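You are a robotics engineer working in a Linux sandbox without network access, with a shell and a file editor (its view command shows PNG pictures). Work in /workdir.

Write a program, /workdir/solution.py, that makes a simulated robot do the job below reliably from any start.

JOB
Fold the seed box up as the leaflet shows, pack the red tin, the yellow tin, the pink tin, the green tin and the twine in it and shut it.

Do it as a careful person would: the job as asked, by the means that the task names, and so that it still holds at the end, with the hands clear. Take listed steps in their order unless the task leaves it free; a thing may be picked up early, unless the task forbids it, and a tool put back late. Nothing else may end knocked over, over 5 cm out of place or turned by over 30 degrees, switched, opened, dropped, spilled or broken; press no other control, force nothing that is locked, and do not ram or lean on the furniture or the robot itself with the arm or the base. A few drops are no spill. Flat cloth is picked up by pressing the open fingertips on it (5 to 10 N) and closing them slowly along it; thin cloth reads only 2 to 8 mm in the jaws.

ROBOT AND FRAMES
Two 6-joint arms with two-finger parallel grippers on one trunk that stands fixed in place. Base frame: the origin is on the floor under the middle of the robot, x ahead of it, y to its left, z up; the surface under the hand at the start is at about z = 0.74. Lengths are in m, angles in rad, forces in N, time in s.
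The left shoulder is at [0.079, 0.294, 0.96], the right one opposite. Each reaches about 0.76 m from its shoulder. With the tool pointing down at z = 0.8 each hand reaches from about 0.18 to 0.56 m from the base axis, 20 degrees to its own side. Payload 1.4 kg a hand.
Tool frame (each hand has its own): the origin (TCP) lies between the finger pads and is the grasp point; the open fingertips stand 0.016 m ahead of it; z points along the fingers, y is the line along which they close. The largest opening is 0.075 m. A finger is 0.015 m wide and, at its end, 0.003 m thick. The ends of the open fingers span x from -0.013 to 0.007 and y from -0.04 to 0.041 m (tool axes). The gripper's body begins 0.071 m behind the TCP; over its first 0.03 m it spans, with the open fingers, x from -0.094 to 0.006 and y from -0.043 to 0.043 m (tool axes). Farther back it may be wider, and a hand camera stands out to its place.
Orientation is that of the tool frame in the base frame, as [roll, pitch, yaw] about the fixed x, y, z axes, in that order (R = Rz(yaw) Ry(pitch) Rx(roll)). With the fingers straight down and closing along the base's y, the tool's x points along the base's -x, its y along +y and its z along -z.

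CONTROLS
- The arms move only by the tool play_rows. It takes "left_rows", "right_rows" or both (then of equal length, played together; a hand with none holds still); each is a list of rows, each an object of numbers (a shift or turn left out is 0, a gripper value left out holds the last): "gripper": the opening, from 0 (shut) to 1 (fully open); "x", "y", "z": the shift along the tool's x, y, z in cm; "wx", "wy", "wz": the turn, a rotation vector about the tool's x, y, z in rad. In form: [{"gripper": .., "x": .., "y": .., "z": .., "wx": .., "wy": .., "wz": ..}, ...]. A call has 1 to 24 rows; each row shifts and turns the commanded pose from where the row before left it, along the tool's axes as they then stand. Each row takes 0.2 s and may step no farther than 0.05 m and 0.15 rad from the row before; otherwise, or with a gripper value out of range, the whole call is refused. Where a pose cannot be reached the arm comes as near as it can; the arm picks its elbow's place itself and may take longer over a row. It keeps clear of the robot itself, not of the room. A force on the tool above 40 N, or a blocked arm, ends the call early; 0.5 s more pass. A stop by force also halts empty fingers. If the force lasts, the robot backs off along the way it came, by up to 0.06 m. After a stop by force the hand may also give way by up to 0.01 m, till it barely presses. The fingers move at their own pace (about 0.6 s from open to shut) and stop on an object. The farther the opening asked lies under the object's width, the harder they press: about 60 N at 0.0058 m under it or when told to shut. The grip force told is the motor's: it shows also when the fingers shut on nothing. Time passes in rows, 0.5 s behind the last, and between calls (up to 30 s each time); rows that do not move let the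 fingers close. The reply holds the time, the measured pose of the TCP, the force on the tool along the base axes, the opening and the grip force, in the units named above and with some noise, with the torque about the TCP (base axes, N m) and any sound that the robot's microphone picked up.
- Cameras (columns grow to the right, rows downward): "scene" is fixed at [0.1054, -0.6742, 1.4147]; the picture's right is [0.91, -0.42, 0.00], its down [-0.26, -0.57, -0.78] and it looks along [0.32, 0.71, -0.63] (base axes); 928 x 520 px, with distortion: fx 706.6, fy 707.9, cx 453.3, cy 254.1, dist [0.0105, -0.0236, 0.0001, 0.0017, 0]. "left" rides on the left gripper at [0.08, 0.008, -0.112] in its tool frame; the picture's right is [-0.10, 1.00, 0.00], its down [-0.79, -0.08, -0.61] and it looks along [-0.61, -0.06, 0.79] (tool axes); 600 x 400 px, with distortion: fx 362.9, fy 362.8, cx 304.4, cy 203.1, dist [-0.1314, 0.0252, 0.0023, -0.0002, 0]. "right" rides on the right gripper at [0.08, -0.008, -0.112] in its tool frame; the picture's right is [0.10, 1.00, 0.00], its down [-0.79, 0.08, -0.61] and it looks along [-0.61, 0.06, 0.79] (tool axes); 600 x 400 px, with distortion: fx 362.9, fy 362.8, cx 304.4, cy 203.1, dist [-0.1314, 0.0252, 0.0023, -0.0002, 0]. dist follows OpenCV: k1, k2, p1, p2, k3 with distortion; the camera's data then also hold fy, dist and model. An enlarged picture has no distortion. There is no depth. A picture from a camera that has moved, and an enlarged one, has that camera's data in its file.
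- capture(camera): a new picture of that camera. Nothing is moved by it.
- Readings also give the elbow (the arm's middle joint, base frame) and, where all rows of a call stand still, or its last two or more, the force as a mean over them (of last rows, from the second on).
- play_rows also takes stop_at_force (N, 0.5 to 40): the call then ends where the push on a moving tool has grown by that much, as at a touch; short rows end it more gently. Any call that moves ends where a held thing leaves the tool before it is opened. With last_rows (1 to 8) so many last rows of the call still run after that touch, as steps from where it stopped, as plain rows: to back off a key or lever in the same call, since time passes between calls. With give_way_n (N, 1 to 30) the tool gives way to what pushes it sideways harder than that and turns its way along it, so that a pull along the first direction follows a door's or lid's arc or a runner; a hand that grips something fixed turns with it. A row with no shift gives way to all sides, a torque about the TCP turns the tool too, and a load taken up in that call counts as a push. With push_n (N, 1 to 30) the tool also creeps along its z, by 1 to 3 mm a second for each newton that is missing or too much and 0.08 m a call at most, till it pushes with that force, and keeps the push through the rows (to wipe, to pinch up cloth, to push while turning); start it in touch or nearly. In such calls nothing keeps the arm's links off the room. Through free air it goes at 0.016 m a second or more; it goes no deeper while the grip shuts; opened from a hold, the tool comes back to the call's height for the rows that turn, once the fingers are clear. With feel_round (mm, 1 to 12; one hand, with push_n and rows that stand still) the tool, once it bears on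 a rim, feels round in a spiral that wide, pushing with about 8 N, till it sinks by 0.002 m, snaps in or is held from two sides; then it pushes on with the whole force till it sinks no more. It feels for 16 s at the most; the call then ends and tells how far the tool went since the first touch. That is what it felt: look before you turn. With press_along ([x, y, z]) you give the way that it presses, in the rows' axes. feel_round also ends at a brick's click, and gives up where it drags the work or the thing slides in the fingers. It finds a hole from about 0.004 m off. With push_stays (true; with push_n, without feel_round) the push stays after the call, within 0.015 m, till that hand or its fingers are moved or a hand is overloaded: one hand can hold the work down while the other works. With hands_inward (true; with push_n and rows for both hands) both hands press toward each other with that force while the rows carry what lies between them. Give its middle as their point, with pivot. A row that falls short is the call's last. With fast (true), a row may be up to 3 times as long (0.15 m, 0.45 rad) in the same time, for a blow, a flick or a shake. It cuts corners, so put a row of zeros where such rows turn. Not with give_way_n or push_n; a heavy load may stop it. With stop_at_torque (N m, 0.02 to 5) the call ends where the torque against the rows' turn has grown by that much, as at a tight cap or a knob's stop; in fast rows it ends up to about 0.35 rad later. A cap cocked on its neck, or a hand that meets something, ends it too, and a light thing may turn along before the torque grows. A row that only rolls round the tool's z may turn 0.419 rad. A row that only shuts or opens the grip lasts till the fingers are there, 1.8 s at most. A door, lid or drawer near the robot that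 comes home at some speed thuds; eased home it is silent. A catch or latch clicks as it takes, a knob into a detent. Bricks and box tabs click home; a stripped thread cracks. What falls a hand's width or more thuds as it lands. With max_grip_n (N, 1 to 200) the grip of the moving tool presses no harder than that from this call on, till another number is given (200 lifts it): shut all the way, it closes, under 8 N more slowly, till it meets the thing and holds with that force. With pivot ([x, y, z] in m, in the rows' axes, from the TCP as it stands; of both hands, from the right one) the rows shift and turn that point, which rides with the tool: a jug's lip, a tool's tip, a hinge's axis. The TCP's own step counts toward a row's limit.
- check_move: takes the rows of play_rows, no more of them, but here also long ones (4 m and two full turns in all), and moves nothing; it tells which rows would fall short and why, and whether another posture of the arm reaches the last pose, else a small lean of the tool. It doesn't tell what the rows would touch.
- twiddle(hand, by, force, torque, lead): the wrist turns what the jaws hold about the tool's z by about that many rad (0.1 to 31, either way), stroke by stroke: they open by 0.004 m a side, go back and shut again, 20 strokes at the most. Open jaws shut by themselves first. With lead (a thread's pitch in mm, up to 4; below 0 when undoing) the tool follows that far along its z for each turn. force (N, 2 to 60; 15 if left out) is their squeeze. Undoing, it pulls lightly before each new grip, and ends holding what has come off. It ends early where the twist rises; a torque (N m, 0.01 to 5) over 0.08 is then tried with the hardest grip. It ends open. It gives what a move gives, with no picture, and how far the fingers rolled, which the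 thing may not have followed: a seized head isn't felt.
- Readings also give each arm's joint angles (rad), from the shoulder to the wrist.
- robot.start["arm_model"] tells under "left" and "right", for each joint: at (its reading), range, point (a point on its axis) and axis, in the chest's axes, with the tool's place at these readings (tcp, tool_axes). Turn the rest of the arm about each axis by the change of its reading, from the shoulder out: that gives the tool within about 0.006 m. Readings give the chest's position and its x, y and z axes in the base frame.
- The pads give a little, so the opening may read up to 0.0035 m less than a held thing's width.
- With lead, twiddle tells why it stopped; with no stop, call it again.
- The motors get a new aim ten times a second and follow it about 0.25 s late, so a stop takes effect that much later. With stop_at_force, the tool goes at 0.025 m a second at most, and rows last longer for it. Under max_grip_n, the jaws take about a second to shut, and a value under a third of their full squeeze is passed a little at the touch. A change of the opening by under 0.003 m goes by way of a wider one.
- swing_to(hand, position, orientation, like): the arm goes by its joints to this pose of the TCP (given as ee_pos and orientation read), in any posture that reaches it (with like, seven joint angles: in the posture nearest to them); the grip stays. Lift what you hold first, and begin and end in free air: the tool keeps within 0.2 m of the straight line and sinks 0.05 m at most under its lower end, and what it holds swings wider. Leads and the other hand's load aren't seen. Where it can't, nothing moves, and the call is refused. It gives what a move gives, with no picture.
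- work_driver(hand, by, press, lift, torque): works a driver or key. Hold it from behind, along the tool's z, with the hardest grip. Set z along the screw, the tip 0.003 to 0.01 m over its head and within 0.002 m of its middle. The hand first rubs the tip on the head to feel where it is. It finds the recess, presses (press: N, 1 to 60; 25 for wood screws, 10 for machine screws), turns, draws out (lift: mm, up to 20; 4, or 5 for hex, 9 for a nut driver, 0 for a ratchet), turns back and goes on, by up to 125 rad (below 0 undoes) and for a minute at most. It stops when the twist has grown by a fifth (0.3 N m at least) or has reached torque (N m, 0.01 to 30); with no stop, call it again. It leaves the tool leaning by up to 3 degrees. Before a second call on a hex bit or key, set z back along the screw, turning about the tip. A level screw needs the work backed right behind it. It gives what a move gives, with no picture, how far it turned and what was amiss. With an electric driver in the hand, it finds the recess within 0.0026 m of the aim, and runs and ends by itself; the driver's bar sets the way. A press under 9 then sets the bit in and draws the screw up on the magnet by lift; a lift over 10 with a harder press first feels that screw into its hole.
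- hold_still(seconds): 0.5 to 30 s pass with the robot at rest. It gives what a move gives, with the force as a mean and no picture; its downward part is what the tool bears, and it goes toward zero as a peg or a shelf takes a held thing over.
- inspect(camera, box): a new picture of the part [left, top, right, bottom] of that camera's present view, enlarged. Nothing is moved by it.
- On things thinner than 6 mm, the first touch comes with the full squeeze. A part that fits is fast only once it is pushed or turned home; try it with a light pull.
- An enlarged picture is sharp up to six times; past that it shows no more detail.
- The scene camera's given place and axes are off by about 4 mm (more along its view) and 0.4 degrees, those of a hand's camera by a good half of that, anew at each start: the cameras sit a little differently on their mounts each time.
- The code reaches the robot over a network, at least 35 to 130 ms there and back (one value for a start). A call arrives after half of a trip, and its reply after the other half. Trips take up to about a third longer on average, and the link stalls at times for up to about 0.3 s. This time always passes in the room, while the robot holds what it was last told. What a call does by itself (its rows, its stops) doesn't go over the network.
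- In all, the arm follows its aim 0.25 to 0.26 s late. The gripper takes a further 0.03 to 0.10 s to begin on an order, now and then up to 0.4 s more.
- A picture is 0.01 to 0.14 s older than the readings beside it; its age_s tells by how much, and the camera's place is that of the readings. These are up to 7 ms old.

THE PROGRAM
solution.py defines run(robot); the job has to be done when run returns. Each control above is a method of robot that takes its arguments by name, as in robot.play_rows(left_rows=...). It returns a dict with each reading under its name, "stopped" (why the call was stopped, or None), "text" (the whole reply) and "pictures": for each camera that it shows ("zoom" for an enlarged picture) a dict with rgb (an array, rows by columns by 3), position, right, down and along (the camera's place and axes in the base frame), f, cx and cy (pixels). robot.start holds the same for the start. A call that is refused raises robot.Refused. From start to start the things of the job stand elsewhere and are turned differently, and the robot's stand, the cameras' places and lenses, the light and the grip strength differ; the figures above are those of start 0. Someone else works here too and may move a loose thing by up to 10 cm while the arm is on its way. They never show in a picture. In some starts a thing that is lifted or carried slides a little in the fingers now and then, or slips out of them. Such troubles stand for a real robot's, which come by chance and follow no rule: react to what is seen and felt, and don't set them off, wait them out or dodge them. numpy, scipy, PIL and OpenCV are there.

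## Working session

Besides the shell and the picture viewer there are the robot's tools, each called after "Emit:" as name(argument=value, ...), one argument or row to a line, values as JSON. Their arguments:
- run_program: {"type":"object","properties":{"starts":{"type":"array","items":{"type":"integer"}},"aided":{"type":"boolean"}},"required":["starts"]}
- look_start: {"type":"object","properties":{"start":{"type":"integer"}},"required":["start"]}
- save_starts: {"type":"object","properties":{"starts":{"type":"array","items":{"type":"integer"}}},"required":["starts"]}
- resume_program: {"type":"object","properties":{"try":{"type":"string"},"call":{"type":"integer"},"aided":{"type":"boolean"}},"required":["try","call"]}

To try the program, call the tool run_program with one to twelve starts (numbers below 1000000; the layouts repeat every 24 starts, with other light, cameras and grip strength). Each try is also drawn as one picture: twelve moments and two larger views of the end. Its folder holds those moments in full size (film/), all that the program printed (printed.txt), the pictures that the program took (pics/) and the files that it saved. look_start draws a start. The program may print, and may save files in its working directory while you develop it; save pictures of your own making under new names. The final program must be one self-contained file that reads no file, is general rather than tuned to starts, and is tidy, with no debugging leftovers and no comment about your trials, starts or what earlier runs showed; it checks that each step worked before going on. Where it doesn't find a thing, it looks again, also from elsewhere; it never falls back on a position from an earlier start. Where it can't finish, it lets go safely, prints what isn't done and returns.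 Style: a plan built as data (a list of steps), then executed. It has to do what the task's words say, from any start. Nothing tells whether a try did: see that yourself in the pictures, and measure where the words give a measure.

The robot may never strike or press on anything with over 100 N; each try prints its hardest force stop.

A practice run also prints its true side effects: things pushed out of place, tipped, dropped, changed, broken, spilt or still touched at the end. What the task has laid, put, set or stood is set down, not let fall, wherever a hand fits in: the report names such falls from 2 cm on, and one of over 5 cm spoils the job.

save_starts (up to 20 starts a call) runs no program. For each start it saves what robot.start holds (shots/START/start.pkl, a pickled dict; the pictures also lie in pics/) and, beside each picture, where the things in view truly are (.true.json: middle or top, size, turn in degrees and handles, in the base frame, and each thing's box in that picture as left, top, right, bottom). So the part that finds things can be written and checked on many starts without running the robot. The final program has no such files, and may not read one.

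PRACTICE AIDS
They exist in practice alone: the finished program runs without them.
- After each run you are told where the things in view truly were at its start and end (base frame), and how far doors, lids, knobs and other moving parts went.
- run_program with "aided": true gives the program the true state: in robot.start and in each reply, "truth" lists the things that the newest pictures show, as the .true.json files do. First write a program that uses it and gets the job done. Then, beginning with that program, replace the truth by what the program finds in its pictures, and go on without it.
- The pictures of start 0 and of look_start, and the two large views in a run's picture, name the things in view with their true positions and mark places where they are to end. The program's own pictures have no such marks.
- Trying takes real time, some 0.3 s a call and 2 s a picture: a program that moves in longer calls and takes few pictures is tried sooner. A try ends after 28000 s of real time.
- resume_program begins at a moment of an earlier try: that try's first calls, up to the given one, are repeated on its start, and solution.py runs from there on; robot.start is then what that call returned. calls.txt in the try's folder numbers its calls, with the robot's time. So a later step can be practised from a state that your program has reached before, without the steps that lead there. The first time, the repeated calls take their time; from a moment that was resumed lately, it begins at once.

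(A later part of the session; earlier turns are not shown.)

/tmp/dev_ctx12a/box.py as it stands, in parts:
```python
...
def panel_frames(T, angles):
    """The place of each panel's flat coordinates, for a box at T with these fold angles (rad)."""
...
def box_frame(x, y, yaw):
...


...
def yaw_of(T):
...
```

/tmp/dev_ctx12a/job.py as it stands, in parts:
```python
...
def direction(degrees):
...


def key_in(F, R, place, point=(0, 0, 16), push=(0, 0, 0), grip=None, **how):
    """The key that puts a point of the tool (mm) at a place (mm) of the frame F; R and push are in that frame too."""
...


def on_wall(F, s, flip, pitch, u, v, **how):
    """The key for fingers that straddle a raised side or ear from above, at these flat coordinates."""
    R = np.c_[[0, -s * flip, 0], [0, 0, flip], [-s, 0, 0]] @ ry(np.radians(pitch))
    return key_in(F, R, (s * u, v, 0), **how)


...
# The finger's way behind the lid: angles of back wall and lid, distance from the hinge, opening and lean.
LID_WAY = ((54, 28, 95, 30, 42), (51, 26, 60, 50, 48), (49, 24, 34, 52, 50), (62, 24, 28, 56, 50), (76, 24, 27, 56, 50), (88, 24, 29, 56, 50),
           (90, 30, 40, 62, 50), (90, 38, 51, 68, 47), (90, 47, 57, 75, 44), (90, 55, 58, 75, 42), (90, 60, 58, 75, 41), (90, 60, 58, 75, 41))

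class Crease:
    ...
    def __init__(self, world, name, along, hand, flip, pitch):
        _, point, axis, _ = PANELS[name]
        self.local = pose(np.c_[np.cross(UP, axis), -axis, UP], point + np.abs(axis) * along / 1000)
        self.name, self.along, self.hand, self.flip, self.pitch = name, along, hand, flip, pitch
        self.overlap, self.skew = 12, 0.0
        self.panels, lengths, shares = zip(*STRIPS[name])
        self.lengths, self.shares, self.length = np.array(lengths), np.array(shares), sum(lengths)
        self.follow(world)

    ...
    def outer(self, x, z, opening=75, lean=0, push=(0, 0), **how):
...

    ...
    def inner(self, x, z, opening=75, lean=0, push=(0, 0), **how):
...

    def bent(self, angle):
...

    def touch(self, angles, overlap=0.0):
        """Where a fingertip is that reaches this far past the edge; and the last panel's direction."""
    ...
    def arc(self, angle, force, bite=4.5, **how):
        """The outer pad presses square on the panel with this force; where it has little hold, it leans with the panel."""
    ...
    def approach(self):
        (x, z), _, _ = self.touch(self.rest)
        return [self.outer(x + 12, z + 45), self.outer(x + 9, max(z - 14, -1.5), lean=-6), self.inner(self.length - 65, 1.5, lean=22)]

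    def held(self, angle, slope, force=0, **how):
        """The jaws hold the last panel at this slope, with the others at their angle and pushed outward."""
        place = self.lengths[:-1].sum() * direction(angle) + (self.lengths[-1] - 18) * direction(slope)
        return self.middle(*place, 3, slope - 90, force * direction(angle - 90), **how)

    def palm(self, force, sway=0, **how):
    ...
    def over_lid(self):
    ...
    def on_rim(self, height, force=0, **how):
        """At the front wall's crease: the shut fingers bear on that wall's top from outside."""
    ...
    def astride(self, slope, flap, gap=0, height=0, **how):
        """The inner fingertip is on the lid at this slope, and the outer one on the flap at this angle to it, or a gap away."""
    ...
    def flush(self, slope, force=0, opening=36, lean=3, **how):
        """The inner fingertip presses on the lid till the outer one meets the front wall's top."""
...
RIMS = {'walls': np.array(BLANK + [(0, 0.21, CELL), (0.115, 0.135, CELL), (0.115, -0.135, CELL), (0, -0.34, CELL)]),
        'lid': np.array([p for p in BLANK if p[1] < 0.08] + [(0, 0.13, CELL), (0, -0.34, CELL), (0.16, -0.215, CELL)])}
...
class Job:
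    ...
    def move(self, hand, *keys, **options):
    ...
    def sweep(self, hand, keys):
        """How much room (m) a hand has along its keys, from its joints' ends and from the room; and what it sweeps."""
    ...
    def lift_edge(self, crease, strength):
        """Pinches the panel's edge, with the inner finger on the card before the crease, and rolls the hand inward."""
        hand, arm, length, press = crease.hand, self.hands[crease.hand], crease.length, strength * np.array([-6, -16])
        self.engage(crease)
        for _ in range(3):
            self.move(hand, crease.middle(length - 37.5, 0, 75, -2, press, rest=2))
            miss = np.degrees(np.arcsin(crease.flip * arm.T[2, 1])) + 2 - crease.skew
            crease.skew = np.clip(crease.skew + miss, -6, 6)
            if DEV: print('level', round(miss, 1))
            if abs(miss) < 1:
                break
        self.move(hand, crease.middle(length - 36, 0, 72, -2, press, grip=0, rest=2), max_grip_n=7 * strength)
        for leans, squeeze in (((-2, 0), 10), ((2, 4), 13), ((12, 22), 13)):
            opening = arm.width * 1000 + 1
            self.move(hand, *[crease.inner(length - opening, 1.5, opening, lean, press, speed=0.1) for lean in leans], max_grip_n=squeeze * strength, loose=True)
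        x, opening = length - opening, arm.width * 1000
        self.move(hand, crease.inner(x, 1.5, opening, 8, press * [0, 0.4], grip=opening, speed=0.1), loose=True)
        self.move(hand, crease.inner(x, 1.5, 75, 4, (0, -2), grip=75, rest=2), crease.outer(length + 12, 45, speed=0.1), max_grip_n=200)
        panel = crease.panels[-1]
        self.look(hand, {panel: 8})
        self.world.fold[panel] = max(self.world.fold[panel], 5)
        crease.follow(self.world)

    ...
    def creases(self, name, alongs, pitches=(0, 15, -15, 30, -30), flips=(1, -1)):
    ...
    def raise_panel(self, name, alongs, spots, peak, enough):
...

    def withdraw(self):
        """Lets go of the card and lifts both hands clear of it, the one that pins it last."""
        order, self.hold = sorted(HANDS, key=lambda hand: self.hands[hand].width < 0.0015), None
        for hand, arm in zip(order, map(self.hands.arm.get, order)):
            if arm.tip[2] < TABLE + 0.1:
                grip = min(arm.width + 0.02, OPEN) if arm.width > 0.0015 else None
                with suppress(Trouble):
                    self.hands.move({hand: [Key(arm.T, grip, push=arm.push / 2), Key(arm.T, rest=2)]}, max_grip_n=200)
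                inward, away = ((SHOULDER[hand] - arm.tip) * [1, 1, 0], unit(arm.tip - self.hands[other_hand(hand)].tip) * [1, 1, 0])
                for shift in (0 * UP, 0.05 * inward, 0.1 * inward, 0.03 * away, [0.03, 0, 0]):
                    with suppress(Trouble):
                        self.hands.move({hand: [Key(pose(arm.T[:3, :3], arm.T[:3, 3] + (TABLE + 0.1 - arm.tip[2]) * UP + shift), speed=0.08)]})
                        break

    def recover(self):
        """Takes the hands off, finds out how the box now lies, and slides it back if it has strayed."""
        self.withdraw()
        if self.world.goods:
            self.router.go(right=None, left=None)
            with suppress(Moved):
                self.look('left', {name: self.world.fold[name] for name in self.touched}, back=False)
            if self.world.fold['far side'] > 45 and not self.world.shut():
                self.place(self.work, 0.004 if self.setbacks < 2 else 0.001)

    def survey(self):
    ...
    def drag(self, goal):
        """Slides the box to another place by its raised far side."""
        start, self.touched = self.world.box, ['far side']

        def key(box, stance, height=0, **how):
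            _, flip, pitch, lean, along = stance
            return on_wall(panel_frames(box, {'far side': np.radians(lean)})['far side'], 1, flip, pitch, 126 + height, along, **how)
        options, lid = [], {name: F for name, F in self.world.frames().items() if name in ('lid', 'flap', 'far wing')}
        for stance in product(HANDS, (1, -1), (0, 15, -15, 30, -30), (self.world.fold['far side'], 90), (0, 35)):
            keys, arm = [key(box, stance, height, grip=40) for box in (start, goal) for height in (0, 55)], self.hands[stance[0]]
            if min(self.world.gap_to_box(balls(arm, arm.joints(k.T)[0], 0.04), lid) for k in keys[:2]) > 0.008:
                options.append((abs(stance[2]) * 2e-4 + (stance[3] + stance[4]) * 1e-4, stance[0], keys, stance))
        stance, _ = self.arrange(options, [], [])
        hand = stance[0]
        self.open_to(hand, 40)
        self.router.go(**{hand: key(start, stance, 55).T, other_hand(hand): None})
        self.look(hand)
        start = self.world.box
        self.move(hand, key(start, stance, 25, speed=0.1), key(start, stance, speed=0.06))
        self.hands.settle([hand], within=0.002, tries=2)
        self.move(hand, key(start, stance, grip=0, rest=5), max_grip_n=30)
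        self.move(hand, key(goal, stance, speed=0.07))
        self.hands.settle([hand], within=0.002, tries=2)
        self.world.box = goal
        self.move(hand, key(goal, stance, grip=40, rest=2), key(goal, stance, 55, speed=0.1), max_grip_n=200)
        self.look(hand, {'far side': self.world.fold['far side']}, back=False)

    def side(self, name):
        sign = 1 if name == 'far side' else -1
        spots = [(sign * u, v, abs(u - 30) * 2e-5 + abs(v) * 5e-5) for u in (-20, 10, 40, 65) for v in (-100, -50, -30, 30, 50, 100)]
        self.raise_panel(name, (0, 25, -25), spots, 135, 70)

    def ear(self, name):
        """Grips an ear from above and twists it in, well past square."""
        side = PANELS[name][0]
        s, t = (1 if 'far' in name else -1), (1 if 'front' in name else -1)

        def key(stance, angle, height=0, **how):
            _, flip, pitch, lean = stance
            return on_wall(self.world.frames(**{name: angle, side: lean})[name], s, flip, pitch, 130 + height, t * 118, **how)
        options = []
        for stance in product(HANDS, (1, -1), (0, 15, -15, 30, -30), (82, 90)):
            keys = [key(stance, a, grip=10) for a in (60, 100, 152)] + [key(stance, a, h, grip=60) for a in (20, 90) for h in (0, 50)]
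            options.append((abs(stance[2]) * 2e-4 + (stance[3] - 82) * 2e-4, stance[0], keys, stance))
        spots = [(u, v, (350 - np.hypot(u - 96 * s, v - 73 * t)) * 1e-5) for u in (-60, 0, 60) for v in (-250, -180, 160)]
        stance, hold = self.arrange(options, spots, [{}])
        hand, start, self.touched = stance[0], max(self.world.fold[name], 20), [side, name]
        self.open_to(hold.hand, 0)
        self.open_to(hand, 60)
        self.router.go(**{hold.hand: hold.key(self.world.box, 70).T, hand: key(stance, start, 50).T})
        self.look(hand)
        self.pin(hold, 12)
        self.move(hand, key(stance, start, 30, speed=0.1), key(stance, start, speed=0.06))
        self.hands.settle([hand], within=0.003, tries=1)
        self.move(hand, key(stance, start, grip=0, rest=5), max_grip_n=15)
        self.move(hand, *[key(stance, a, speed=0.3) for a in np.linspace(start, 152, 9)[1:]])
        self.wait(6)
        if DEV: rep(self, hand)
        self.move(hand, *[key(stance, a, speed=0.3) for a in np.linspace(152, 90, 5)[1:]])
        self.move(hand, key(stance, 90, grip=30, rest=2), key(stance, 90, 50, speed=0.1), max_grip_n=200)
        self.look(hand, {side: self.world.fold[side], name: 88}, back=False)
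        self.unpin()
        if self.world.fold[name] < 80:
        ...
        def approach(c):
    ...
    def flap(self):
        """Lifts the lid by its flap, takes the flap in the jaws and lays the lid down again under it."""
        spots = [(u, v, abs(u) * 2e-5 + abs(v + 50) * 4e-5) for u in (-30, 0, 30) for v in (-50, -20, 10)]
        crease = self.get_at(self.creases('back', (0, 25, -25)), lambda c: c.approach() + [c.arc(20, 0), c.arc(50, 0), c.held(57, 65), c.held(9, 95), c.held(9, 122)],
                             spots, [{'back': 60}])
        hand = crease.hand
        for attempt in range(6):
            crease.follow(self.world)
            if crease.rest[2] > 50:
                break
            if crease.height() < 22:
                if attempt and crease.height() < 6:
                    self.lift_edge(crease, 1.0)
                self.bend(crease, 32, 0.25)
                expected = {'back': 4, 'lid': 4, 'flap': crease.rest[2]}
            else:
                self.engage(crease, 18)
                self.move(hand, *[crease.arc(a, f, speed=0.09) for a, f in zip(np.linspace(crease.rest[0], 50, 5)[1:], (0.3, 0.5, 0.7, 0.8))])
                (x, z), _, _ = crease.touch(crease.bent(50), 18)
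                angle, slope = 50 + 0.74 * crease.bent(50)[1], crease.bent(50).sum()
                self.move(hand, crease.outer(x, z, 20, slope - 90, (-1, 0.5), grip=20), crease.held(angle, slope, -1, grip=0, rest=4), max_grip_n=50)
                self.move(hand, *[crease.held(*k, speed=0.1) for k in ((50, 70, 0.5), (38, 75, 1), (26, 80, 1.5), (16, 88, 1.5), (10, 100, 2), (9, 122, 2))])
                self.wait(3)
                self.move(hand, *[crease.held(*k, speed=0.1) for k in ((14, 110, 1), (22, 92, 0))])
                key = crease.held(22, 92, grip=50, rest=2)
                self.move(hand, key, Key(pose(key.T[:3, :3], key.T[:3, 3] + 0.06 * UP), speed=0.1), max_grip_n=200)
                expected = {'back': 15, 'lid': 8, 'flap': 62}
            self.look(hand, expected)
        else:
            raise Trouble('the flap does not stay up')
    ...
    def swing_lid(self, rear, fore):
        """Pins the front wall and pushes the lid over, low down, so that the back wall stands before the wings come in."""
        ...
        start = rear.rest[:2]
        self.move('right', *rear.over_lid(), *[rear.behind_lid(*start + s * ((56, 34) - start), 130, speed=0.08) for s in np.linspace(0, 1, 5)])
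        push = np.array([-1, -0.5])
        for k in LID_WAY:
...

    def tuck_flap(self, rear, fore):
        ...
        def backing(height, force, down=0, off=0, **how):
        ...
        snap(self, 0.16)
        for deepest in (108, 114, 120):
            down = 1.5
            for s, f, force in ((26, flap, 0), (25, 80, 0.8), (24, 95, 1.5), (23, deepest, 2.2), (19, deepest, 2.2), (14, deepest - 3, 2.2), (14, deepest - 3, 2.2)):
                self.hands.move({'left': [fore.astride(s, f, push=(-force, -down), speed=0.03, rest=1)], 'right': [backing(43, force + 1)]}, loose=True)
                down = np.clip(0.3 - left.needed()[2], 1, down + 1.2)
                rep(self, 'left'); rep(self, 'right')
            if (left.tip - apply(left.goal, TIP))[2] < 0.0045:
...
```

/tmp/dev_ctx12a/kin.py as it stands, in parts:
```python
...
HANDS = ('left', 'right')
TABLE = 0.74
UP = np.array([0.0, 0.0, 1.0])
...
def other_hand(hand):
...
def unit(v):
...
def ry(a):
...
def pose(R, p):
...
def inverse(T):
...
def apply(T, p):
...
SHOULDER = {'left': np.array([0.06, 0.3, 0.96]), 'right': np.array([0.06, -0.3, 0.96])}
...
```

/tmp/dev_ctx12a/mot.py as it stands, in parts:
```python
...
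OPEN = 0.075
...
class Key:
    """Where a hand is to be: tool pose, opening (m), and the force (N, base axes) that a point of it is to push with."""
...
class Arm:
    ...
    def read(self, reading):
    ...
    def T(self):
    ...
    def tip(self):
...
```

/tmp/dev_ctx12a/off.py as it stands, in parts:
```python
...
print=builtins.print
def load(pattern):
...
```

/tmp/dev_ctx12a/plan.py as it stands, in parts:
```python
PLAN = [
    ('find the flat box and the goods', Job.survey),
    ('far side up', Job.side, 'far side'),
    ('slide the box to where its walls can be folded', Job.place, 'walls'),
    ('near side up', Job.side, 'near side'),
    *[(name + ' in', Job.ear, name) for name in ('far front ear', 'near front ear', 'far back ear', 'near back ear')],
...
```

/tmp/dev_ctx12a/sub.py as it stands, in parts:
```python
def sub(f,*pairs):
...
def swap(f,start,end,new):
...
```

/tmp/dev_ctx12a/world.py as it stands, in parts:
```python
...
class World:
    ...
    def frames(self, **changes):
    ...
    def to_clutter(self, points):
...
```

```bash
cd /workdir; for r in 062:0:11 063:24:35; do IFS=: read R a b <<< $r; for s in $(seq $a $b); do echo -n "$s: "; F="== 19" N=40 A=1 dev/lg $R $s | grep "\] R" | head -7 | sed -E 's/.* R -?[0-9]+ (-?[0-9]+) ([0-9]+) e.*\|/\2/' | grep -oE "^[0-9]+|lid=[0-9]+|back=[0-9]+" | tr '\n' ' ' | sed 's/lid=/L/g; s/back=/B/g'; echo; done; done; grep -h "^good\|shifted" runs/063_start33/log.txt | head -8 | cut -c1-170; grep -n "red \[" runs/063_start33/log.txt | head -3 | cut -c1-200
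```

```text
0: 168 L49 135 L46 94 L44 B37 62 L39 66 B50 L42 74 B69 L37 75 B82 
1: 172 L41 133 L37 96 L34 B43 63 L31 B40 66 L33 B53 73 B69 L31 74 B82 
2: 171 L36 136 L31 B50 95 L28 B47 62 L24 B44 67 B59 73 B75 74 B88 
3: 172 L36 135 L31 96 L27 B49 63 L24 B46 66 B60 71 B76 72 B88 
4: 170 L47 131 L44 94 L42 B38 59 L35 B37 64 B53 L37 71 B71 L34 72 B84 
5: 171 L41 135 L38 94 L34 B47 62 L32 66 B60 72 B77 L29 71 B89 
6: 168 L54 134 L53 91 L51 B32 57 L45 63 B50 71 B68 L42 71 B82 L41 
7: 167 L48 131 L45 91 L42 B37 58 L38 61 B50 L39 69 B71 L36 70 B82 
8: 168 L35 131 L30 92 L26 B46 58 L21 B42 64 B57 69 B73 71 B87 
9: 
10: 166 L49 132 L46 91 L40 B42 58 L37 B40 62 B56 69 B76 L34 69 B87 
11: 168 L30 131 L25 91 L22 B51 54 L16 B45 59 B60 65 B78 67 B90 L17 
24: 169 L42 134 L38 B47 97 L35 B45 67 L31 B44 70 B55 77 B72 81 B85 L30 
25: 
26: 169 L28 133 L21 98 L20 B54 69 L17 B49 72 B60 75 B75 76 B89 
27: 
28: 176 L64 147 L26 90 73 L19 78 L22 81 L26 72 B3 L28 
29: 170 L28 135 L22 97 L20 B54 69 L18 B51 71 B61 75 B76 78 B90 
30: 167 L49 134 L45 96 L42 B38 68 L40 67 B51 75 B71 L35 78 B83 L34 
31: 
32: 169 L24 133 L19 98 L17 B55 70 L15 B51 72 B63 75 B78 77 B90 L17 
33: 167 L52 133 L51 94 L49 B34 69 L45 71 L47 B46 79 B65 L45 81 B78 L42 
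34: 168 L44 134 L42 96 L39 B42 68 L36 B41 72 B54 L37 78 B71 79 B84 L34 
35: 170 L28 134 L22 98 L20 B53 66 L18 B48 70 B61 75 B78 78 B88 
good v106 red tin 0.78 [11. -7.] | box 398 235 -8
TROUBLE [<2056 in pack>, <2018 in carry>] the red tin has shifted | 
good v109 red tin 0.84 [ 2. -1.] | 
good v111 red tin 0.92 [-1. -0.] | 
good v112 yellow tin 0.91 [-1.  2.] | 
good v114 yellow tin 0.78 [0. 1.] | 
good v115 pink tin 0.98 [ 5. -2.] | 
good v117 pink tin 0.96 [-4.  1.] | 
470:[1361] L 258 -194 72 e 0 -2 -5 w40.7/36 n -2 1 2 | red [618   8 806]
472:[1364] L 57 16 75 e 2 -4 -1 w40.7/36 n 0 1 1 | red [451 235 810]
475:[1368] L 56 20 45 e 1 0 2 w40.7/35 n 0 0 -1 | red [451 238 781]
```

```bash
cd /workdir; cat dev/off.py dev/box.py dev/sub.py; ls runs/063_start28 | grep ck_ | tr '\n' ' '
```

```text
import os,sys,pickle,glob,builtins
os.makedirs('/tmp/f',exist_ok=True); os.chdir('/tmp/f')
exec(compile(open('/workdir/solution.py').read(),'solution.py','exec'),globals())
print=builtins.print
def load(pattern):
    c=pickle.load(open(sorted(glob.glob('/workdir/runs/'+pattern))[-1],'rb'))
    R=type('R',(),dict(start=c['start'],Refused=Exception)); J=Job(R)
    for h in HANDS: vars(J.hands[h]).update(c['arms'][h])
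    vars(J.world).update(c['world']); J.world.clutter=np.asarray(J.world.clutter,np.float32); return J
# The blank in its own frame (mm): u across it (far side positive), v toward the front wall, w up.
CARD = 0.003
MID = TABLE + CARD / 2


def mirrored(points):
    return [(-u, v) for u, v in points]


def both_halves(points):
    return points + mirrored(points)[::-1]


def make_panels():
    panels = {
        'floor': (None, (0, 0), (1, 0), both_halves([(96.5, -76.5), (96.5, 76.5)])),
        'front': ('floor', (0, 76.6), (1, 0), both_halves([(97, 76.6), (97, 127.8)])),
        'top': ('front', (0, 127.8), (1, 0), both_halves([(93.5, 127.8), (93.5, 134.2)])),
        'inner': ('top', (0, 134.2), (1, 0), both_halves([(93.5, 134.2), (91.5, 184)])),
        'back': ('floor', (0, -76.6), (-1, 0), both_halves([(97, -127.8), (97, -76.6)])),
        'lid': ('back', (0, -127.8), (-1, 0), both_halves([(92.5, -271), (92.5, -127.8)])),
        'flap': ('lid', (0, -271), (-1, 0), both_halves([(74, -314.5), (86, -271)])),
    }
    ear = [(100, 73.3), (146, 73.3), (146, 114), (137, 132), (100, 132)]
    wing = [(92.5, -265), (134.5, -249), (134.5, -182), (123, -159), (109, -141.5), (92.5, -133.5)]
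    for s, name in ((1, 'far'), (-1, 'near')):
        def put(points, t=1):
            return [(s * u, t * v) for u, v in points][::s * t]
        side = name + ' side'
        panels[side] = ('floor', (96.5 * s, 0), (0, -s), put([(96.5, -73.3), (148, -73.3), (148, 73.3), (96.5, 73.3)]))
        panels[name + ' front ear'] = (side, (0, 73.3), (1, 0), put(ear))
        panels[name + ' back ear'] = (side, (0, -73.3), (-1, 0), put(ear, -1))
        panels[name + ' wing'] = ('lid', (92.5 * s, 0), (0, -s), put(wing))
    return {k: (parent, np.array([*p, 0]) / 1000, np.array([*a, 0.0]), np.array(outline, float) / 1000)
            for k, (parent, p, a, outline) in panels.items()}


PANELS = make_panels()


def panel_frames(T, angles):
    """The place of each panel's flat coordinates, for a box at T with these fold angles (rad)."""
    frames = {}
    for name, (parent, point, axis, _) in PANELS.items():
        if parent is None:
            frames[name] = T
        else:
            R = rot(axis, angles.get(name, 0.0))
            frames[name] = frames[parent] @ pose(R, point - R @ point)
    return frames


def box_frame(x, y, yaw):
    return pose(rz(yaw), [x, y, MID])


def moved(box, change):
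    return box @ box_frame(*change) @ pose(np.eye(3), [0, 0, -MID])


def yaw_of(T):
    return np.arctan2(T[1, 0], T[0, 0])
def sub(f,*pairs):
    f='/workdir/dev/'+f; s=open(f).read()
    for a,b in zip(pairs[::2],pairs[1::2]):
        assert a in s,(f,a); s=s.replace(a,b)
    open(f,'w').write(s)
def swap(f,start,end,new):
    f='/workdir/dev/'+f; s=open(f).read(); i=s.index(start); j=len(s) if end is None else s.index(end,i+1)
    open(f,'w').write(s[:i]+new+s[j:])
ck_10_898.4.pkl ck_11_983.5.pkl ck_12_1012.2.pkl ck_13_1118.0.pkl ck_14_1231.5.pkl ck_15_1263.9.pkl ck_16_1289.4.pkl ck_17_1318.3.pkl ck_18_1346.7.pkl ck_19_1383.2.pkl ck_1_102.2.pkl ck_2_179.2.pkl ck_3_203.6.pkl ck_4_297.3.pkl ck_5_340.6.pkl ck_6_390.4.pkl ck_7_437.6.pkl ck_8_485.6.pkl ck_9_841.9.pkl 
```

```bash
cd /workdir/dev; python3 - <<'E'
from sub import *
sub('job.py',
'''def on_wall(F, s, flip, pitch, u, v, **how):
    """The key for fingers that straddle a raised side or ear from above, at these flat coordinates."""
    R = np.c_[[0, -s * flip, 0], [0, 0, flip], [-s, 0, 0]] @ ry(np.radians(pitch))
    return key_in(F, R, (s * u, v, 0), **how)
''','''def on_wall(F, s, flip, pitch, u, v, height=0, sagged=None, **how):
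    """The key for fingers that straddle a raised side or ear (frame F) at these flat coordinates, or are a height above that.

    Where the panel has sagged to another frame, the fingers are shifted to meet it."""
    R = np.c_[[0, -s * flip, 0], [0, 0, flip], [-s, 0, 0]] @ ry(np.radians(pitch))
    aside = 0 if sagged is None else 1000 * apply(inverse(F) @ sagged, [s * 0.14, v / 1000, 0])[2]
    return key_in(F, R, (s * (u + height), v, aside), **how)
''',
'''LID_WAY = ((54, 28, 95, 30, 42), (51, 26, 60, 50, 48), (49, 24, 34, 52, 50), (62, 24, 28, 56, 50), (76, 24, 27, 56, 50), (88, 24, 29, 56, 50),
''','''LID_WAY = ((54, 28, 82, 30, 42), (51, 26, 54, 48, 48), (49, 24, 28, 48, 50), (62, 24, 21, 52, 50), (76, 24, 21, 56, 50), (88, 24, 26, 56, 50),
''',
'''        self.overlap, self.skew = 12, 0.0
''','''        self.overlap, self.skew = 12, 0.0
        self.prise = 34 if name == 'front' else 22
''',
'self.inner(self.length - 65, 1.5, lean=22)]','self.inner(self.length - 62, 1.5, lean=self.prise)]',
'''    def held(self, angle, slope, force=0, **how):
        """The jaws hold the last panel at this slope, with the others at their angle and pushed outward."""
        place = self.lengths[:-1].sum() * direction(angle) + (self.lengths[-1] - 18) * direction(slope)
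''','''    def held(self, angle, slope, force=0, **how):
        """The jaws hold the last panel at this slope, with the others at their angle and pushed outward."""
        depth = 18 if self.name == 'front' else 24
        place = self.lengths[:-1].sum() * direction(angle) + (self.lengths[-1] - depth) * direction(slope)
''',
'''        for leans, squeeze in (((-2, 0), 10), ((2, 4), 13), ((12, 22), 13)):
            opening = arm.width * 1000 + 1
            self.move(hand, *[crease.inner(length - opening, 1.5, opening, lean, press, speed=0.1) for lean in leans], max_grip_n=squeeze * strength, loose=True)
''','''        for leans, squeeze, share in [((-2, 0), 10, 1), ((2, 4), 13, 1), ((12, 22), 13, 0.85)] + [((28, crease.prise), 13, 0.85)] * (crease.prise > 22):
            opening = arm.width * 1000 + 1
            keys = [crease.inner(length - opening, 1.5, opening, lean, share * press, speed=0.1) for lean in leans]
            self.move(hand, *keys, max_grip_n=squeeze * strength, loose=True)
''',
'''            if arm.tip[2] < TABLE + 0.1:
                grip = min(arm.width + 0.02, OPEN) if arm.width > 0.0015 else None
                with suppress(Trouble):
                    self.hands.move({hand: [Key(arm.T, grip, push=arm.push / 2), Key(arm.T, rest=2)]}, max_grip_n=200)
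                inward, away = ((SHOULDER[hand] - arm.tip) * [1, 1, 0], unit(arm.tip - self.hands[other_hand(hand)].tip) * [1, 1, 0])
                for shift in (0 * UP, 0.05 * inward, 0.1 * inward, 0.03 * away, [0.03, 0, 0]):
                    with suppress(Trouble):
                        self.hands.move({hand: [Key(pose(arm.T[:3, :3], arm.T[:3, 3] + (TABLE + 0.1 - arm.tip[2]) * UP + shift), speed=0.08)]})
                        break
''','''            height = arm.tip[2] - TABLE
            behind_lid = 0.03 < height < 0.22 and apply(inverse(self.world.box), arm.tip)[1] < -0.02 and 'lid' in self.touched and arm.width < 0.076
            if height < 0.1 or behind_lid or self.hands.reading[hand + '_finger_force'] > 10 and arm.width > 0.0015:
                grip = min(arm.width + 0.02, OPEN) if arm.width > 0.0015 else None
                with suppress(Trouble):
                    self.hands.move({hand: [Key(arm.T, grip, push=arm.push / 2), Key(arm.T, rest=2)]}, max_grip_n=200)
                inward, away = ((SHOULDER[hand] - arm.tip) * [1, 1, 0], unit(arm.tip - self.hands[other_hand(hand)].tip) * [1, 1, 0])
                shifts = [-0.1 * self.world.box[:3, 1]] * int(behind_lid and arm.width > 0.0015) + [0 * UP, 0.05 * inward, 0.1 * inward, 0.03 * away, [0.03, 0, 0]]
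                for shift in shifts:
                    with suppress(Trouble):
                        self.hands.move({hand: [Key(pose(arm.T[:3, :3], arm.T[:3, 3] + max(0.1 - height, 0.04) * UP + shift), speed=0.08)]})
                        break
''',
'''                self.place(self.work, 0.004 if self.setbacks < 2 else 0.001)
''','''                with suppress(Moved):
                    self.place(self.work, 0.004 if self.setbacks < 2 else 0.001)
''',
'''            return on_wall(panel_frames(box, {'far side': np.radians(lean)})['far side'], 1, flip, pitch, 126 + height, along, **how)
''','''            F, sagged = (panel_frames(box, {'far side': np.radians(a)})['far side'] for a in (lean, self.world.fold['far side']))
            return on_wall(F, 1, flip, pitch, 126, along, height, sagged if meet else None, **how)
''',
'def key(box, stance, height=0, **how):','def key(box, stance, height=0, meet=True, **how):',
'''        self.move(hand, key(start, stance, grip=0, rest=5), max_grip_n=30)
        self.move(hand, key(goal, stance, speed=0.07))
''','''        self.move(hand, key(start, stance, meet=False, grip=0, speed=0.04, rest=5), max_grip_n=30)
        self.move(hand, key(goal, stance, meet=False, speed=0.07))
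''',
"self.raise_panel(name, (0, 25, -25), spots, 135, 70)","self.raise_panel(name, (0, 25, -25), spots, 145, 75)",
'''        def key(stance, angle, height=0, **how):
            _, flip, pitch, lean = stance
            return on_wall(self.world.frames(**{name: angle, side: lean})[name], s, flip, pitch, 130 + height, t * 118, **how)
''','''        def key(stance, angle, height=0, meet=False, **how):
            _, flip, pitch, lean = stance
            sagged = self.world.frames()[name] if meet else None
            return on_wall(self.world.frames(**{name: angle, side: lean})[name], s, flip, pitch, 130, t * 118, height, sagged, **how)
''',
'''[key(stance, a, h, grip=60) for a in (20, 90) for h in (0, 50)]''','''[key(stance, a, h, a < 90, grip=60) for a in (start, 90) for h in (0, 50)]''',
'''        options = []
        for stance in product(HANDS, (1, -1), (0, 15, -15, 30, -30), (82, 90)):''','''        options, start = [], np.clip(self.world.fold[name], 20, 85)
        for stance in product(HANDS, (1, -1), (0, 15, -15, 30, -30), (82, 90)):''',
"hand, start, self.touched = stance[0], max(self.world.fold[name], 20), [side, name]","hand, self.touched = stance[0], [side, name]",
"hand: key(stance, start, 50).T})","hand: key(stance, start, 50, True).T})",
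"self.move(hand, key(stance, start, 30, speed=0.1), key(stance, start, speed=0.06))","self.move(hand, key(stance, start, 30, True, speed=0.1), key(stance, start, 0, True, speed=0.06))",
"self.move(hand, key(stance, start, grip=0, rest=5), max_grip_n=15)","self.move(hand, key(stance, start, grip=0, speed=0.04, rest=5), max_grip_n=15)",
'''lambda c: c.approach() + [c.arc(20, 0), c.arc(50, 0), c.held(57, 65), c.held(9, 95), c.held(9, 122)],
                             spots, [{'back': 60}])''','''lambda c: c.approach() + [c.arc(20, 0), c.arc(top(c), 0), c.held(56, 70), c.held(9, 95), c.held(9, 122)],
                             spots, [{'back': 60}])''',
'''lays the lid down again under it."""
''','''lays the lid down again under it."""
        def top(c):
            return max(min(48 - 0.74 * c.rest[1], 45), c.rest[0] + 5)
''',
'''                expected = {'back': 4, 'lid': 4, 'flap': crease.rest[2]}
''','''                expected = {'back': 4, 'lid': 4}
''',
'''                self.move(hand, *[crease.arc(a, f, speed=0.09) for a, f in zip(np.linspace(crease.rest[0], 50, 5)[1:], (0.3, 0.5, 0.7, 0.8))])
                (x, z), _, _ = crease.touch(crease.bent(50), 18)
                angle, slope = 50 + 0.74 * crease.bent(50)[1], crease.bent(50).sum()
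                self.move(hand, crease.outer(x, z, 20, slope - 90, (-1, 0.5), grip=20), crease.held(angle, slope, -1, grip=0, rest=4), max_grip_n=50)
                self.move(hand, *[crease.held(*k, speed=0.1) for k in ((50, 70, 0.5),''','''                keys, angles = [], crease.bent(top(crease))
                for angle, force, crease.overlap in zip(np.linspace(crease.rest[0], angles[0], 5)[1:], (0.3, 0.5, 0.7, 0.8), (18, 20, 24, 28)):
                    keys.append(crease.arc(angle, force, 3.5, speed=0.09))
                self.move(hand, *keys)
                (x, z), _, _ = crease.touch(angles, 24)
                angle, slope = angles[0] + 0.74 * angles[1], min(angles.sum(), 70)
                self.move(hand, crease.outer(x, z, 20, slope - 90, (-1, 0.5), grip=20), crease.held(angle, slope, -1, grip=0, rest=4), max_grip_n=50)
                self.move(hand, *[crease.held(*k, speed=0.1) for k in ((48, 70, 0.5),''',
"rear.behind_lid(*start + s * ((56, 34) - start), 130, speed=0.08)","rear.behind_lid(*start + s * ((56, 34) - start), 130 - 30 * s, speed=0.08)",
'''        for deepest in (108, 114, 120):
            down = 1.5
            for s, f, force in ((26, flap, 0), (25, 80, 0.8), (24, 95, 1.5), (23, deepest, 2.2), (19, deepest, 2.2), (14, deepest - 3, 2.2), (14, deepest - 3, 2.2)):
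                self.hands.move({'left': [fore.astride(s, f, push=(-force, -down), speed=0.03, rest=1)], 'right': [backing(43, force + 1)]}, loose=True)
                down = np.clip(0.3 - left.needed()[2], 1, down + 1.2)
''','''        for deepest, most in ((108, 5), (114, 6.5), (120, 8)):
            down, needed = 1.5, 0
            for s, f, least in [(26, flap, 0), (25, 80, 0.8), (24, 95, 1.5)] + [(23, deepest, 2.2)] * 2 + [(19, deepest, 2.2)] + [(14, deepest - 3, 2.2)] * 2:
                force = np.clip(0.85 * needed, least, most)
                self.hands.move({'left': [fore.astride(s, f, push=(-force, -down), speed=0.03, rest=1)], 'right': [backing(43, force + 1)]}, loose=True)
                needed, down = -fore.needed(left)[0] * (f > 90), np.clip(0.3 - left.needed()[2], 1, down + 1.2)
''')
E
./mk d1; cd ..; cat > /tmp/ar.py <<'E'
exec(open('/workdir/dev/off.py').read())
class Stop(Exception): pass
def probe(J,step,*a):
    def stop(*a,**k): raise Stop
    J.open_to=stop
    try: step(J,*a)
    except Stop: pass
    except Trouble as e: print('TROUBLE',e)
if __name__=='__main__':
  for s in sys.argv[2:]:
    for k in map(int,sys.argv[1].split(',')):
        try: J=load(f'063_start{s}/ck_{k}_*')
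        except IndexError: continue
        print(s,k,(1000*J.world.box[:2,3]).round(),np.degrees(yaw_of(J.world.box)).round(),end=' '); probe(J,*PLAN[k][1:])
E
nproc; (python3 /tmp/ar.py 8,3 24 25 26 28 > /tmp/o1 & python3 /tmp/ar.py 8,3 29 30 31 32 > /tmp/o2 & python3 /tmp/ar.py 8,3 33 34 35 > /tmp/o3; wait); cat /tmp/o1 /tmp/o2 /tmp/o3; for s in 24 25 26 28 29 30 31 32 33 34 35; do F="== 8" N=2 A=1 dev/lg 063 $s | tail -1; done
```

```text
2
24 8 [369. 137.] -7.0 arrange 0.0061 ['left', -15, 1, 0] [0, -50]
24 3 [370. 142.] -5.0 arrange 0.0076 ['left', 25, 1, -15] [-40, -100]
25 8 [376. 248.] 3.0 arrange 0.0051 ['left', 0, 1, 0] [0, -50]
25 3 [371. 251.] 6.0 arrange -0.0006 ['left', 25, -1, 0] [-40, -100]
26 8 [371.  36.] 1.0 arrange 0.0075 ['left', 0, 1, 15] [0, -50]
26 3 [368.  41.] 3.0 arrange 0.0011 ['left', 25, -1, 0] [-10, -100]
28 8 [383. 227.] -3.0 arrange 0.0044 ['left', 0, 1, 0] [0, -50]
28 3 [376. 231.] -0.0 arrange -0.0005 ['left', 25, -1, 0] [-65, -100]
29 8 [379.  97.] 5.0 arrange 0.0097 ['left', 0, 1, 0] [0, -50]
29 3 [373.  92.] 0.0 arrange 0.0086 ['right', -25, 1, 0] [-40, 100]
30 8 [389. 128.] -8.0 arrange 0.0022 ['left', -15, 1, 0] [0, -50]
30 3 [376. 139.] -1.0 arrange 0.0128 ['left', 25, -1, 0] [-40, -100]
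31 8 [373.  26.] -8.0 arrange 0.0061 ['left', 0, 1, 15] [0, -50]
31 3 [376.  31.] 5.0 arrange 0.0104 ['left', 25, -1, 0] [-40, -100]
32 8 [376.  86.] -2.0 arrange 0.0063 ['left', 0, 1, 0] [0, -50]
32 3 [374.  90.] 1.0 arrange 0.012 ['left', 25, -1, 0] [-40, -100]
33 8 [364. 258.] 0.0 arrange 0.0049 ['left', -15, 1, 0] [0, -50]
33 3 [366. 258.] 1.0 arrange 0.0043 ['left', 25, 1, 0] [-40, -100]
34 8 [378. 187.] -1.0 arrange 0.005 ['left', 0, 1, 0] [0, -50]
34 3 [376. 188.] -0.0 arrange 0.0096 ['left', 25, 1, 0] [-40, -100]
35 8 [382.  24.] -0.0 arrange 0.0091 ['left', 0, 1, 15] [0, -50]
35 3 [375.  27.] 2.0 arrange 0.0097 ['left', 0, -1, 0] [-10, -100]
arrange 0.0061 ['left', -15, 1, 0] [0, -50]
arrange 0.0051 ['left', 0, 1, 0] [0, -50]
arrange 0.0075 ['left', 0, 1, 15] [0, -50]
arrange 0.0044 ['left', 0, 1, 0] [0, -50]
arrange 0.0097 ['left', 0, 1, 0] [0, -50]
arrange 0.0022 ['left', -15, 1, 0] [0, -50]
arrange 0.0061 ['left', 0, 1, 15] [0, -50]
arrange 0.0063 ['left', 0, 1, 0] [0, -50]
arrange 0.0049 ['left', -15, 1, 0] [0, -50]
arrange 0.005 ['left', 0, 1, 0] [0, -50]
arrange 0.0091 ['left', 0, 1, 15] [0, -50]
```

```bash
cd /workdir/dev; python3 - <<'E'
from sub import *
swap('job.py','    def withdraw(self):','    def recover(self):','''    def withdraw(self):
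        """Lets go of the card and lifts both hands clear of it, the one that pins it last."""
        order = ('left', 'right') if self.hold and self.hold[0].hand == 'right' else ('right', 'left')
        self.hold = None
        for hand, arm in zip(order, map(self.hands.arm.get, order)):
            _, v, height = apply(inverse(self.world.box), arm.tip)
            behind_lid = hand == 'right' and 'lid' in self.touched and v < -0.02 and 0.02 < height < 0.22
            if height < 0.1 or behind_lid or 0.0015 < arm.width < 0.065 and height < 0.16:
                grip = min(arm.width + 0.02, OPEN) if arm.width > 0.0015 else None
                with suppress(Trouble):
                    self.hands.move({hand: [Key(arm.T, grip, push=arm.push / 2), Key(arm.T, rest=2)]}, max_grip_n=200)
                inward, away = np.array([SHOULDER[hand] - arm.tip, unit(arm.tip - self.hands[other_hand(hand)].tip)]) * [1, 1, 0]
                for shift in [-0.1 * self.world.box[:3, 1]] * int(behind_lid) + [0 * UP, 0.05 * inward, 0.1 * inward, 0.03 * away, [0.03, 0, 0]]:
                    with suppress(Trouble):
                        self.hands.move({hand: [Key(pose(arm.T[:3, :3], arm.T[:3, 3] + max(0.1 - height, 0.04) * UP + shift), speed=0.08)]})
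                        break

''')
E
./mk d1; cd ..; for s in 24 25 26 28 33; do F="== 3" N=2 A=1 dev/lg 063 $s | tail -1; done; cat > /tmp/sc.py <<'E'
exec(open('/tmp/ar.py').read().split("if __name__")[0])
s,k=sys.argv[1:3]
J=load(f'063_start{s}/ck_{k}_*'); k=int(k); y=float(sys.argv[3])
if len(sys.argv)>4: J.world.fold.update(eval(sys.argv[4]))
for x,yaw in product((0.35,0.375,0.395),(-12,-6,0,6,12)):
    J.world.box=box_frame(x,y,np.radians(yaw)); print(x,yaw,'room',round(1000*J.world.to_clutter(apply(J.world.box,RIMS['lid'])).min()),end=' '); probe(J,*PLAN[k][1:])
E
time (python3 /tmp/sc.py 25 13 0.25 > /tmp/o1 & python3 /tmp/sc.py 25 13 0.25 "dict(lid=25,flap=4)" > /tmp/o2; wait); paste /tmp/o1 /tmp/o2
```

```text
arrange 0.0076 ['left', 25, 1, -15] [-40, -100]
arrange -0.0006 ['left', 25, -1, 0] [-40, -100]
arrange 0.0011 ['left', 25, -1, 0] [-10, -100]
arrange -0.0002 ['left', 25, -1, 0] [-65, -100]
arrange 0.0043 ['left', 25, 1, 0] [-40, -100]
0.35 -12 room 28 arrange 0.0028 ['right', 25, 1, -15] [0, -50]	0.35 -12 room 28 arrange 0.0059 ['right', 0, 1, -15] [0, -50]
0.35 -6 room 24 arrange 0.0017 ['right', 25, -1, 30] [0, -50]	0.35 -6 room 24 arrange 0.0061 ['right', 25, -1, 30] [-30, -50]
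0.35 0 room 16 arrange 0.0074 ['right', 0, -1, 30] [0, -50]	0.35 0 room 16 arrange 0.0086 ['right', 25, -1, 30] [0, -20]
0.35 6 room 12 arrange 0.009 ['right', -25, -1, 15] [0, -50]	0.35 6 room 12 arrange 0.0096 ['right', 0, -1, 30] [0, -20]
0.35 12 room 18 arrange 0.0098 ['right', -25, -1, 15] [0, -50]	0.35 12 room 18 arrange 0.0096 ['right', 0, -1, 30] [0, -20]
0.375 -12 room 27 arrange 0.0035 ['right', 0, 1, -15] [0, -50]	0.375 -12 room 27 arrange 0.0035 ['right', 0, 1, -15] [0, -50]
0.375 -6 room 22 arrange 0.0051 ['right', 25, -1, 30] [-30, -50]	0.375 -6 room 22 arrange 0.0092 ['right', 25, -1, 30] [-30, -50]
0.375 0 room 10 arrange 0.0064 ['right', -25, -1, 30] [0, -50]	0.375 0 room 10 arrange 0.0096 ['right', 0, -1, 30] [0, -20]
0.375 6 room 12 arrange 0.0073 ['right', 25, -1, 30] [0, -50]	0.375 6 room 12 arrange 0.0096 ['right', 0, -1, 30] [0, -20]
0.375 12 room 23 arrange 0.0101 ['right', 0, -1, 30] [0, -50]	0.375 12 room 23 arrange 0.0096 ['right', 0, -1, 30] [0, -20]
0.395 -12 room 27 arrange 0.0018 ['right', 0, 1, -30] [0, -50]	0.395 -12 room 27 arrange 0.005 ['right', 0, 1, -30] [-30, -50]
0.395 -6 room 13 arrange 0.0086 ['right', 0, -1, 30] [-30, -50]	0.395 -6 room 13 arrange 0.0102 ['right', 0, -1, 30] [-30, -50]
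0.395 0 room 10 arrange 0.0047 ['right', -25, -1, 30] [0, -50]	0.395 0 room 10 arrange 0.0096 ['right', 0, -1, 30] [0, -20]
0.395 6 room 17 arrange 0.009 ['right', 25, -1, 30] [0, -50]	0.395 6 room 17 arrange 0.0096 ['right', 0, -1, 30] [0, -20]
0.395 12 room 4 arrange 0.0101 ['right', 0, -1, 30] [0, -50]	0.395 12 room 4 arrange 0.0096 ['right', 0, -1, 30] [0, -20]
real	0m22.840s
user	0m44.724s
sys	0m0.243s
```

```bash
cd /workdir; cat > /tmp/sh.py <<'E'
exec(open('/workdir/dev/off.py').read())
J=load(f'063_start{sys.argv[1]}/ck_19_*'); print(J.world.box[:2,3],{k:round(J.world.fold[k]) for k in('back','lid','flap')})
for y in map(float,sys.argv[2:]):
  for x in (0.35,0.375,0.395):
    out=[]
    for yaw in (-12,-6,0,6,12):
        J.world.box=box_frame(x,y,np.radians(yaw))
        a=max(J.sweep(c.hand, c.over_lid() + [c.behind_lid(*k) for k in LID_WAY[::2]])[0] for _,c in J.creases('back',(0,25,-25)) if c.hand=='right')
        b=max(J.sweep(c.hand, [c.on_rim(0), c.on_rim(70), c.astride(40, 62, 10, 30), c.astride(14, 108), c.flush(0)])[0] for _,c in J.creases('front',(0,25,-25)) if c.hand=='left')
        out.append(f'{1000*a:5.0f}/{1000*b:<5.0f}')
    print(x,y,*out)
E
python3 /tmp/sh.py 28 0.2 0.24 0.28 > /tmp/o1 & python3 /tmp/sh.py 26 0.0 0.04 0.12 > /tmp/o2; wait; cat /tmp/o1 /tmp/o2; cat dev/kin.py | head -40
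```

```text
[0.4 0.2] {'back': 5, 'lid': 18, 'flap': 67}
0.35 0.2    17/55       20/55       28/57       38/48       41/35   
0.375 0.2    20/66       27/67       33/59       41/51       49/47   
0.395 0.2    23/66       30/68       40/70       44/63       46/54   
0.35 0.24    35/53       41/46       41/52       52/46       59/33   
0.375 0.24    42/65       43/66       46/58       51/57       56/53   
0.395 0.24    43/65       45/66       48/67       55/65       53/53   
0.35 0.28    48/51       50/44       50/39       57/45       60/32   
0.375 0.28    44/52       50/65       65/56       57/49       63/55   
0.395 0.28    48/52       61/64       65/66       61/63       66/57   
[0.4 0.1] {'back': 9, 'lid': 9, 'flap': 66}
0.35 0.0     5/62        3/55       15/43       20/29       32/18   
0.375 0.0     5/65       11/57       16/48       28/39       33/30   
0.395 0.0     5/66       14/58       21/49       34/39       40/29   
0.35 0.04    22/62       28/55       32/42       44/29       50/20   
0.375 0.04    27/65       30/67       37/58       49/49       54/40   
0.395 0.04    31/65       33/65       45/59       53/51       50/42   
0.35 0.12    55/61       70/53       70/46       70/41       70/36   
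0.375 0.12    59/61       70/59       70/58       70/48       70/38   
0.395 0.12    70/57       70/63       70/56       70/56       70/46   
import copy
import re
from collections import namedtuple
from contextlib import suppress
from functools import partial
from itertools import product

import cv2
import numpy as np
from scipy import ndimage as ndi
from scipy.optimize import least_squares
from scipy.spatial.distance import cdist
from scipy.spatial.transform import Rotation as Rot

HANDS = ('left', 'right')
TABLE = 0.74
UP = np.array([0.0, 0.0, 1.0])
TIP = np.array([0.0, 0.0, 0.016])


def other_hand(hand):
    return HANDS[hand == 'left']


def unit(v):
    v = np.asarray(v, float)
    return v / np.linalg.norm(v)


def rot(axis, angle):
    x, y, z = axis
    k = np.array([[0, -z, y], [z, 0, -x], [-y, x, 0.0]])
    return np.eye(3) + np.sin(angle) * k + (1 - np.cos(angle)) * k @ k


def rx(a):
    c, s = np.cos(a), np.sin(a)
    return np.array([[1, 0, 0], [0, c, -s], [0, s, c]])
```

```bash
cd /workdir; F="== 19" N=400 A=1 dev/lg 063 28 | awk '/TROUBLE/{n++} n>=2' | grep -v "^\[" | cut -c1-150 | head -24; cat dev/track.py | sed -n '1,400p' | grep -n "def \|class "
```

```text
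TROUBLE [<2075 in shut>, <2097 in swing_lid>, <1508 in look>] the box has shifted | 
  view 0  share 0.72 score 31 lead 56 doubt 2.7 {'back': 96, 'lid': 24, 'flap': 10}
  view 1  share 0.72 score 54 lead 8 doubt 1.9 {'back': 95, 'lid': 26, 'flap': 8}
  view 2  share 0.70 score 39 lead 2 doubt 1.5 {'back': 95, 'lid': 26, 'flap': 15}
  view 0 wide share 0.78 score 103 lead 10 doubt 2.8 {np.str_('back'): 91, np.str_('lid'): 26, np.str_('flap'): 66}
  view 1 wide share 0.76 score 103 lead 46 doubt 1.9 {np.str_('back'): 92, np.str_('lid'): 24, np.str_('flap'): 63}
  view 2 wide share 0.75 score 118 lead 63 doubt 1.6 {np.str_('back'): 94, np.str_('lid'): 22, np.str_('flap'): 63}
  view 0 wide share 0.74 score 49 lead 32 doubt 2.6 {np.str_('back'): 95, np.str_('lid'): 22, np.str_('flap'): 40}
  view 1 wide share 0.76 score 95 lead 39 doubt 1.9 {np.str_('back'): 94, np.str_('lid'): 23, np.str_('flap'): 41}
  view 2 wide share 0.78 score 161 lead 62 doubt 1.6 {np.str_('back'): 95, np.str_('lid'): 23, np.str_('flap'): 41}
look v152 err -1 2 -0 top:85/89 inner:94/90 | 
place [370. 220.] 6.0 room 9 gain 12.0
TROUBLE [<2065 in shut>, <1570 in arrange>] the hands cannot get at the box where it lies | 
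  view 0  share 0.86 score 151 lead 14 doubt 2.8 {'back': 95, 'lid': 23, 'flap': 37}
  view 1  share 0.79 score 161 lead 13 doubt 1.9 {'back': 97, 'lid': 12, 'flap': 91}
  view 2  share 0.77 score 198 lead 70 doubt 1.4 {'back': 94, 'lid': 32, 'flap': 5}
  view 0 wide share 0.80 score 101 lead 26 doubt 2.7 {np.str_('back'): 95, np.str_('lid'): 23, np.str_('flap'): 42}
  view 1 wide share 0.77 score 144 lead 35 doubt 1.9 {np.str_('back'): 94, np.str_('lid'): 23, np.str_('flap'): 43}
  view 2 wide share 0.76 score 192 lead 18 doubt 1.6 {np.str_('back'): 89, np.str_('lid'): 24, np.str_('flap'): 22}
  view 0 wide share 0.78 score 74 lead 5 doubt 2.7 {np.str_('back'): 97, np.str_('lid'): 27, np.str_('flap'): 11}
  view 1 wide share 0.77 score 134 lead 28 doubt 1.9 {np.str_('back'): 96, np.str_('lid'): 29, np.str_('flap'): 10}
  view 2 wide share 0.77 score 171 lead 153 doubt 1.6 {np.str_('back'): 96, np.str_('lid'): 30, np.str_('flap'): 10}
look v161 err -0 1 -1 inner:96/90 | 
place [375. 230.] 0.0 room 10 gain 15.2
9:def make_rims():
31:def stacked_frames(box, angles):
42:def uncovered(view, shapes):
54:class Rims:
57:    def __init__(self, view, box, angles, chosen=None, solid=None):
84:    def keep(self, view, hidden_too=False):
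92:    def slopes(self, view):
99:def motions(frames, panels, places):
107:def look_up(image, pixels, *first):
112:def edge_maps(view):
127:def evidence(view):
137:class Tracker:
140:    def __init__(self, world, unsure):
148:    def add(self, view):
156:    def corners(self, box, angles):
162:    def information(self, view):
167:    def doubts(self, outlooks):
174:    def search_place(self, box, reach, turn, step, count):
186:    def odds(self, angles, spread):
191:    def score(self, box, angles, chosen, solid):
198:    def search_angles(self, box):
213:    def refine(self, box, angles):
240:    def fit(self, wide):
```

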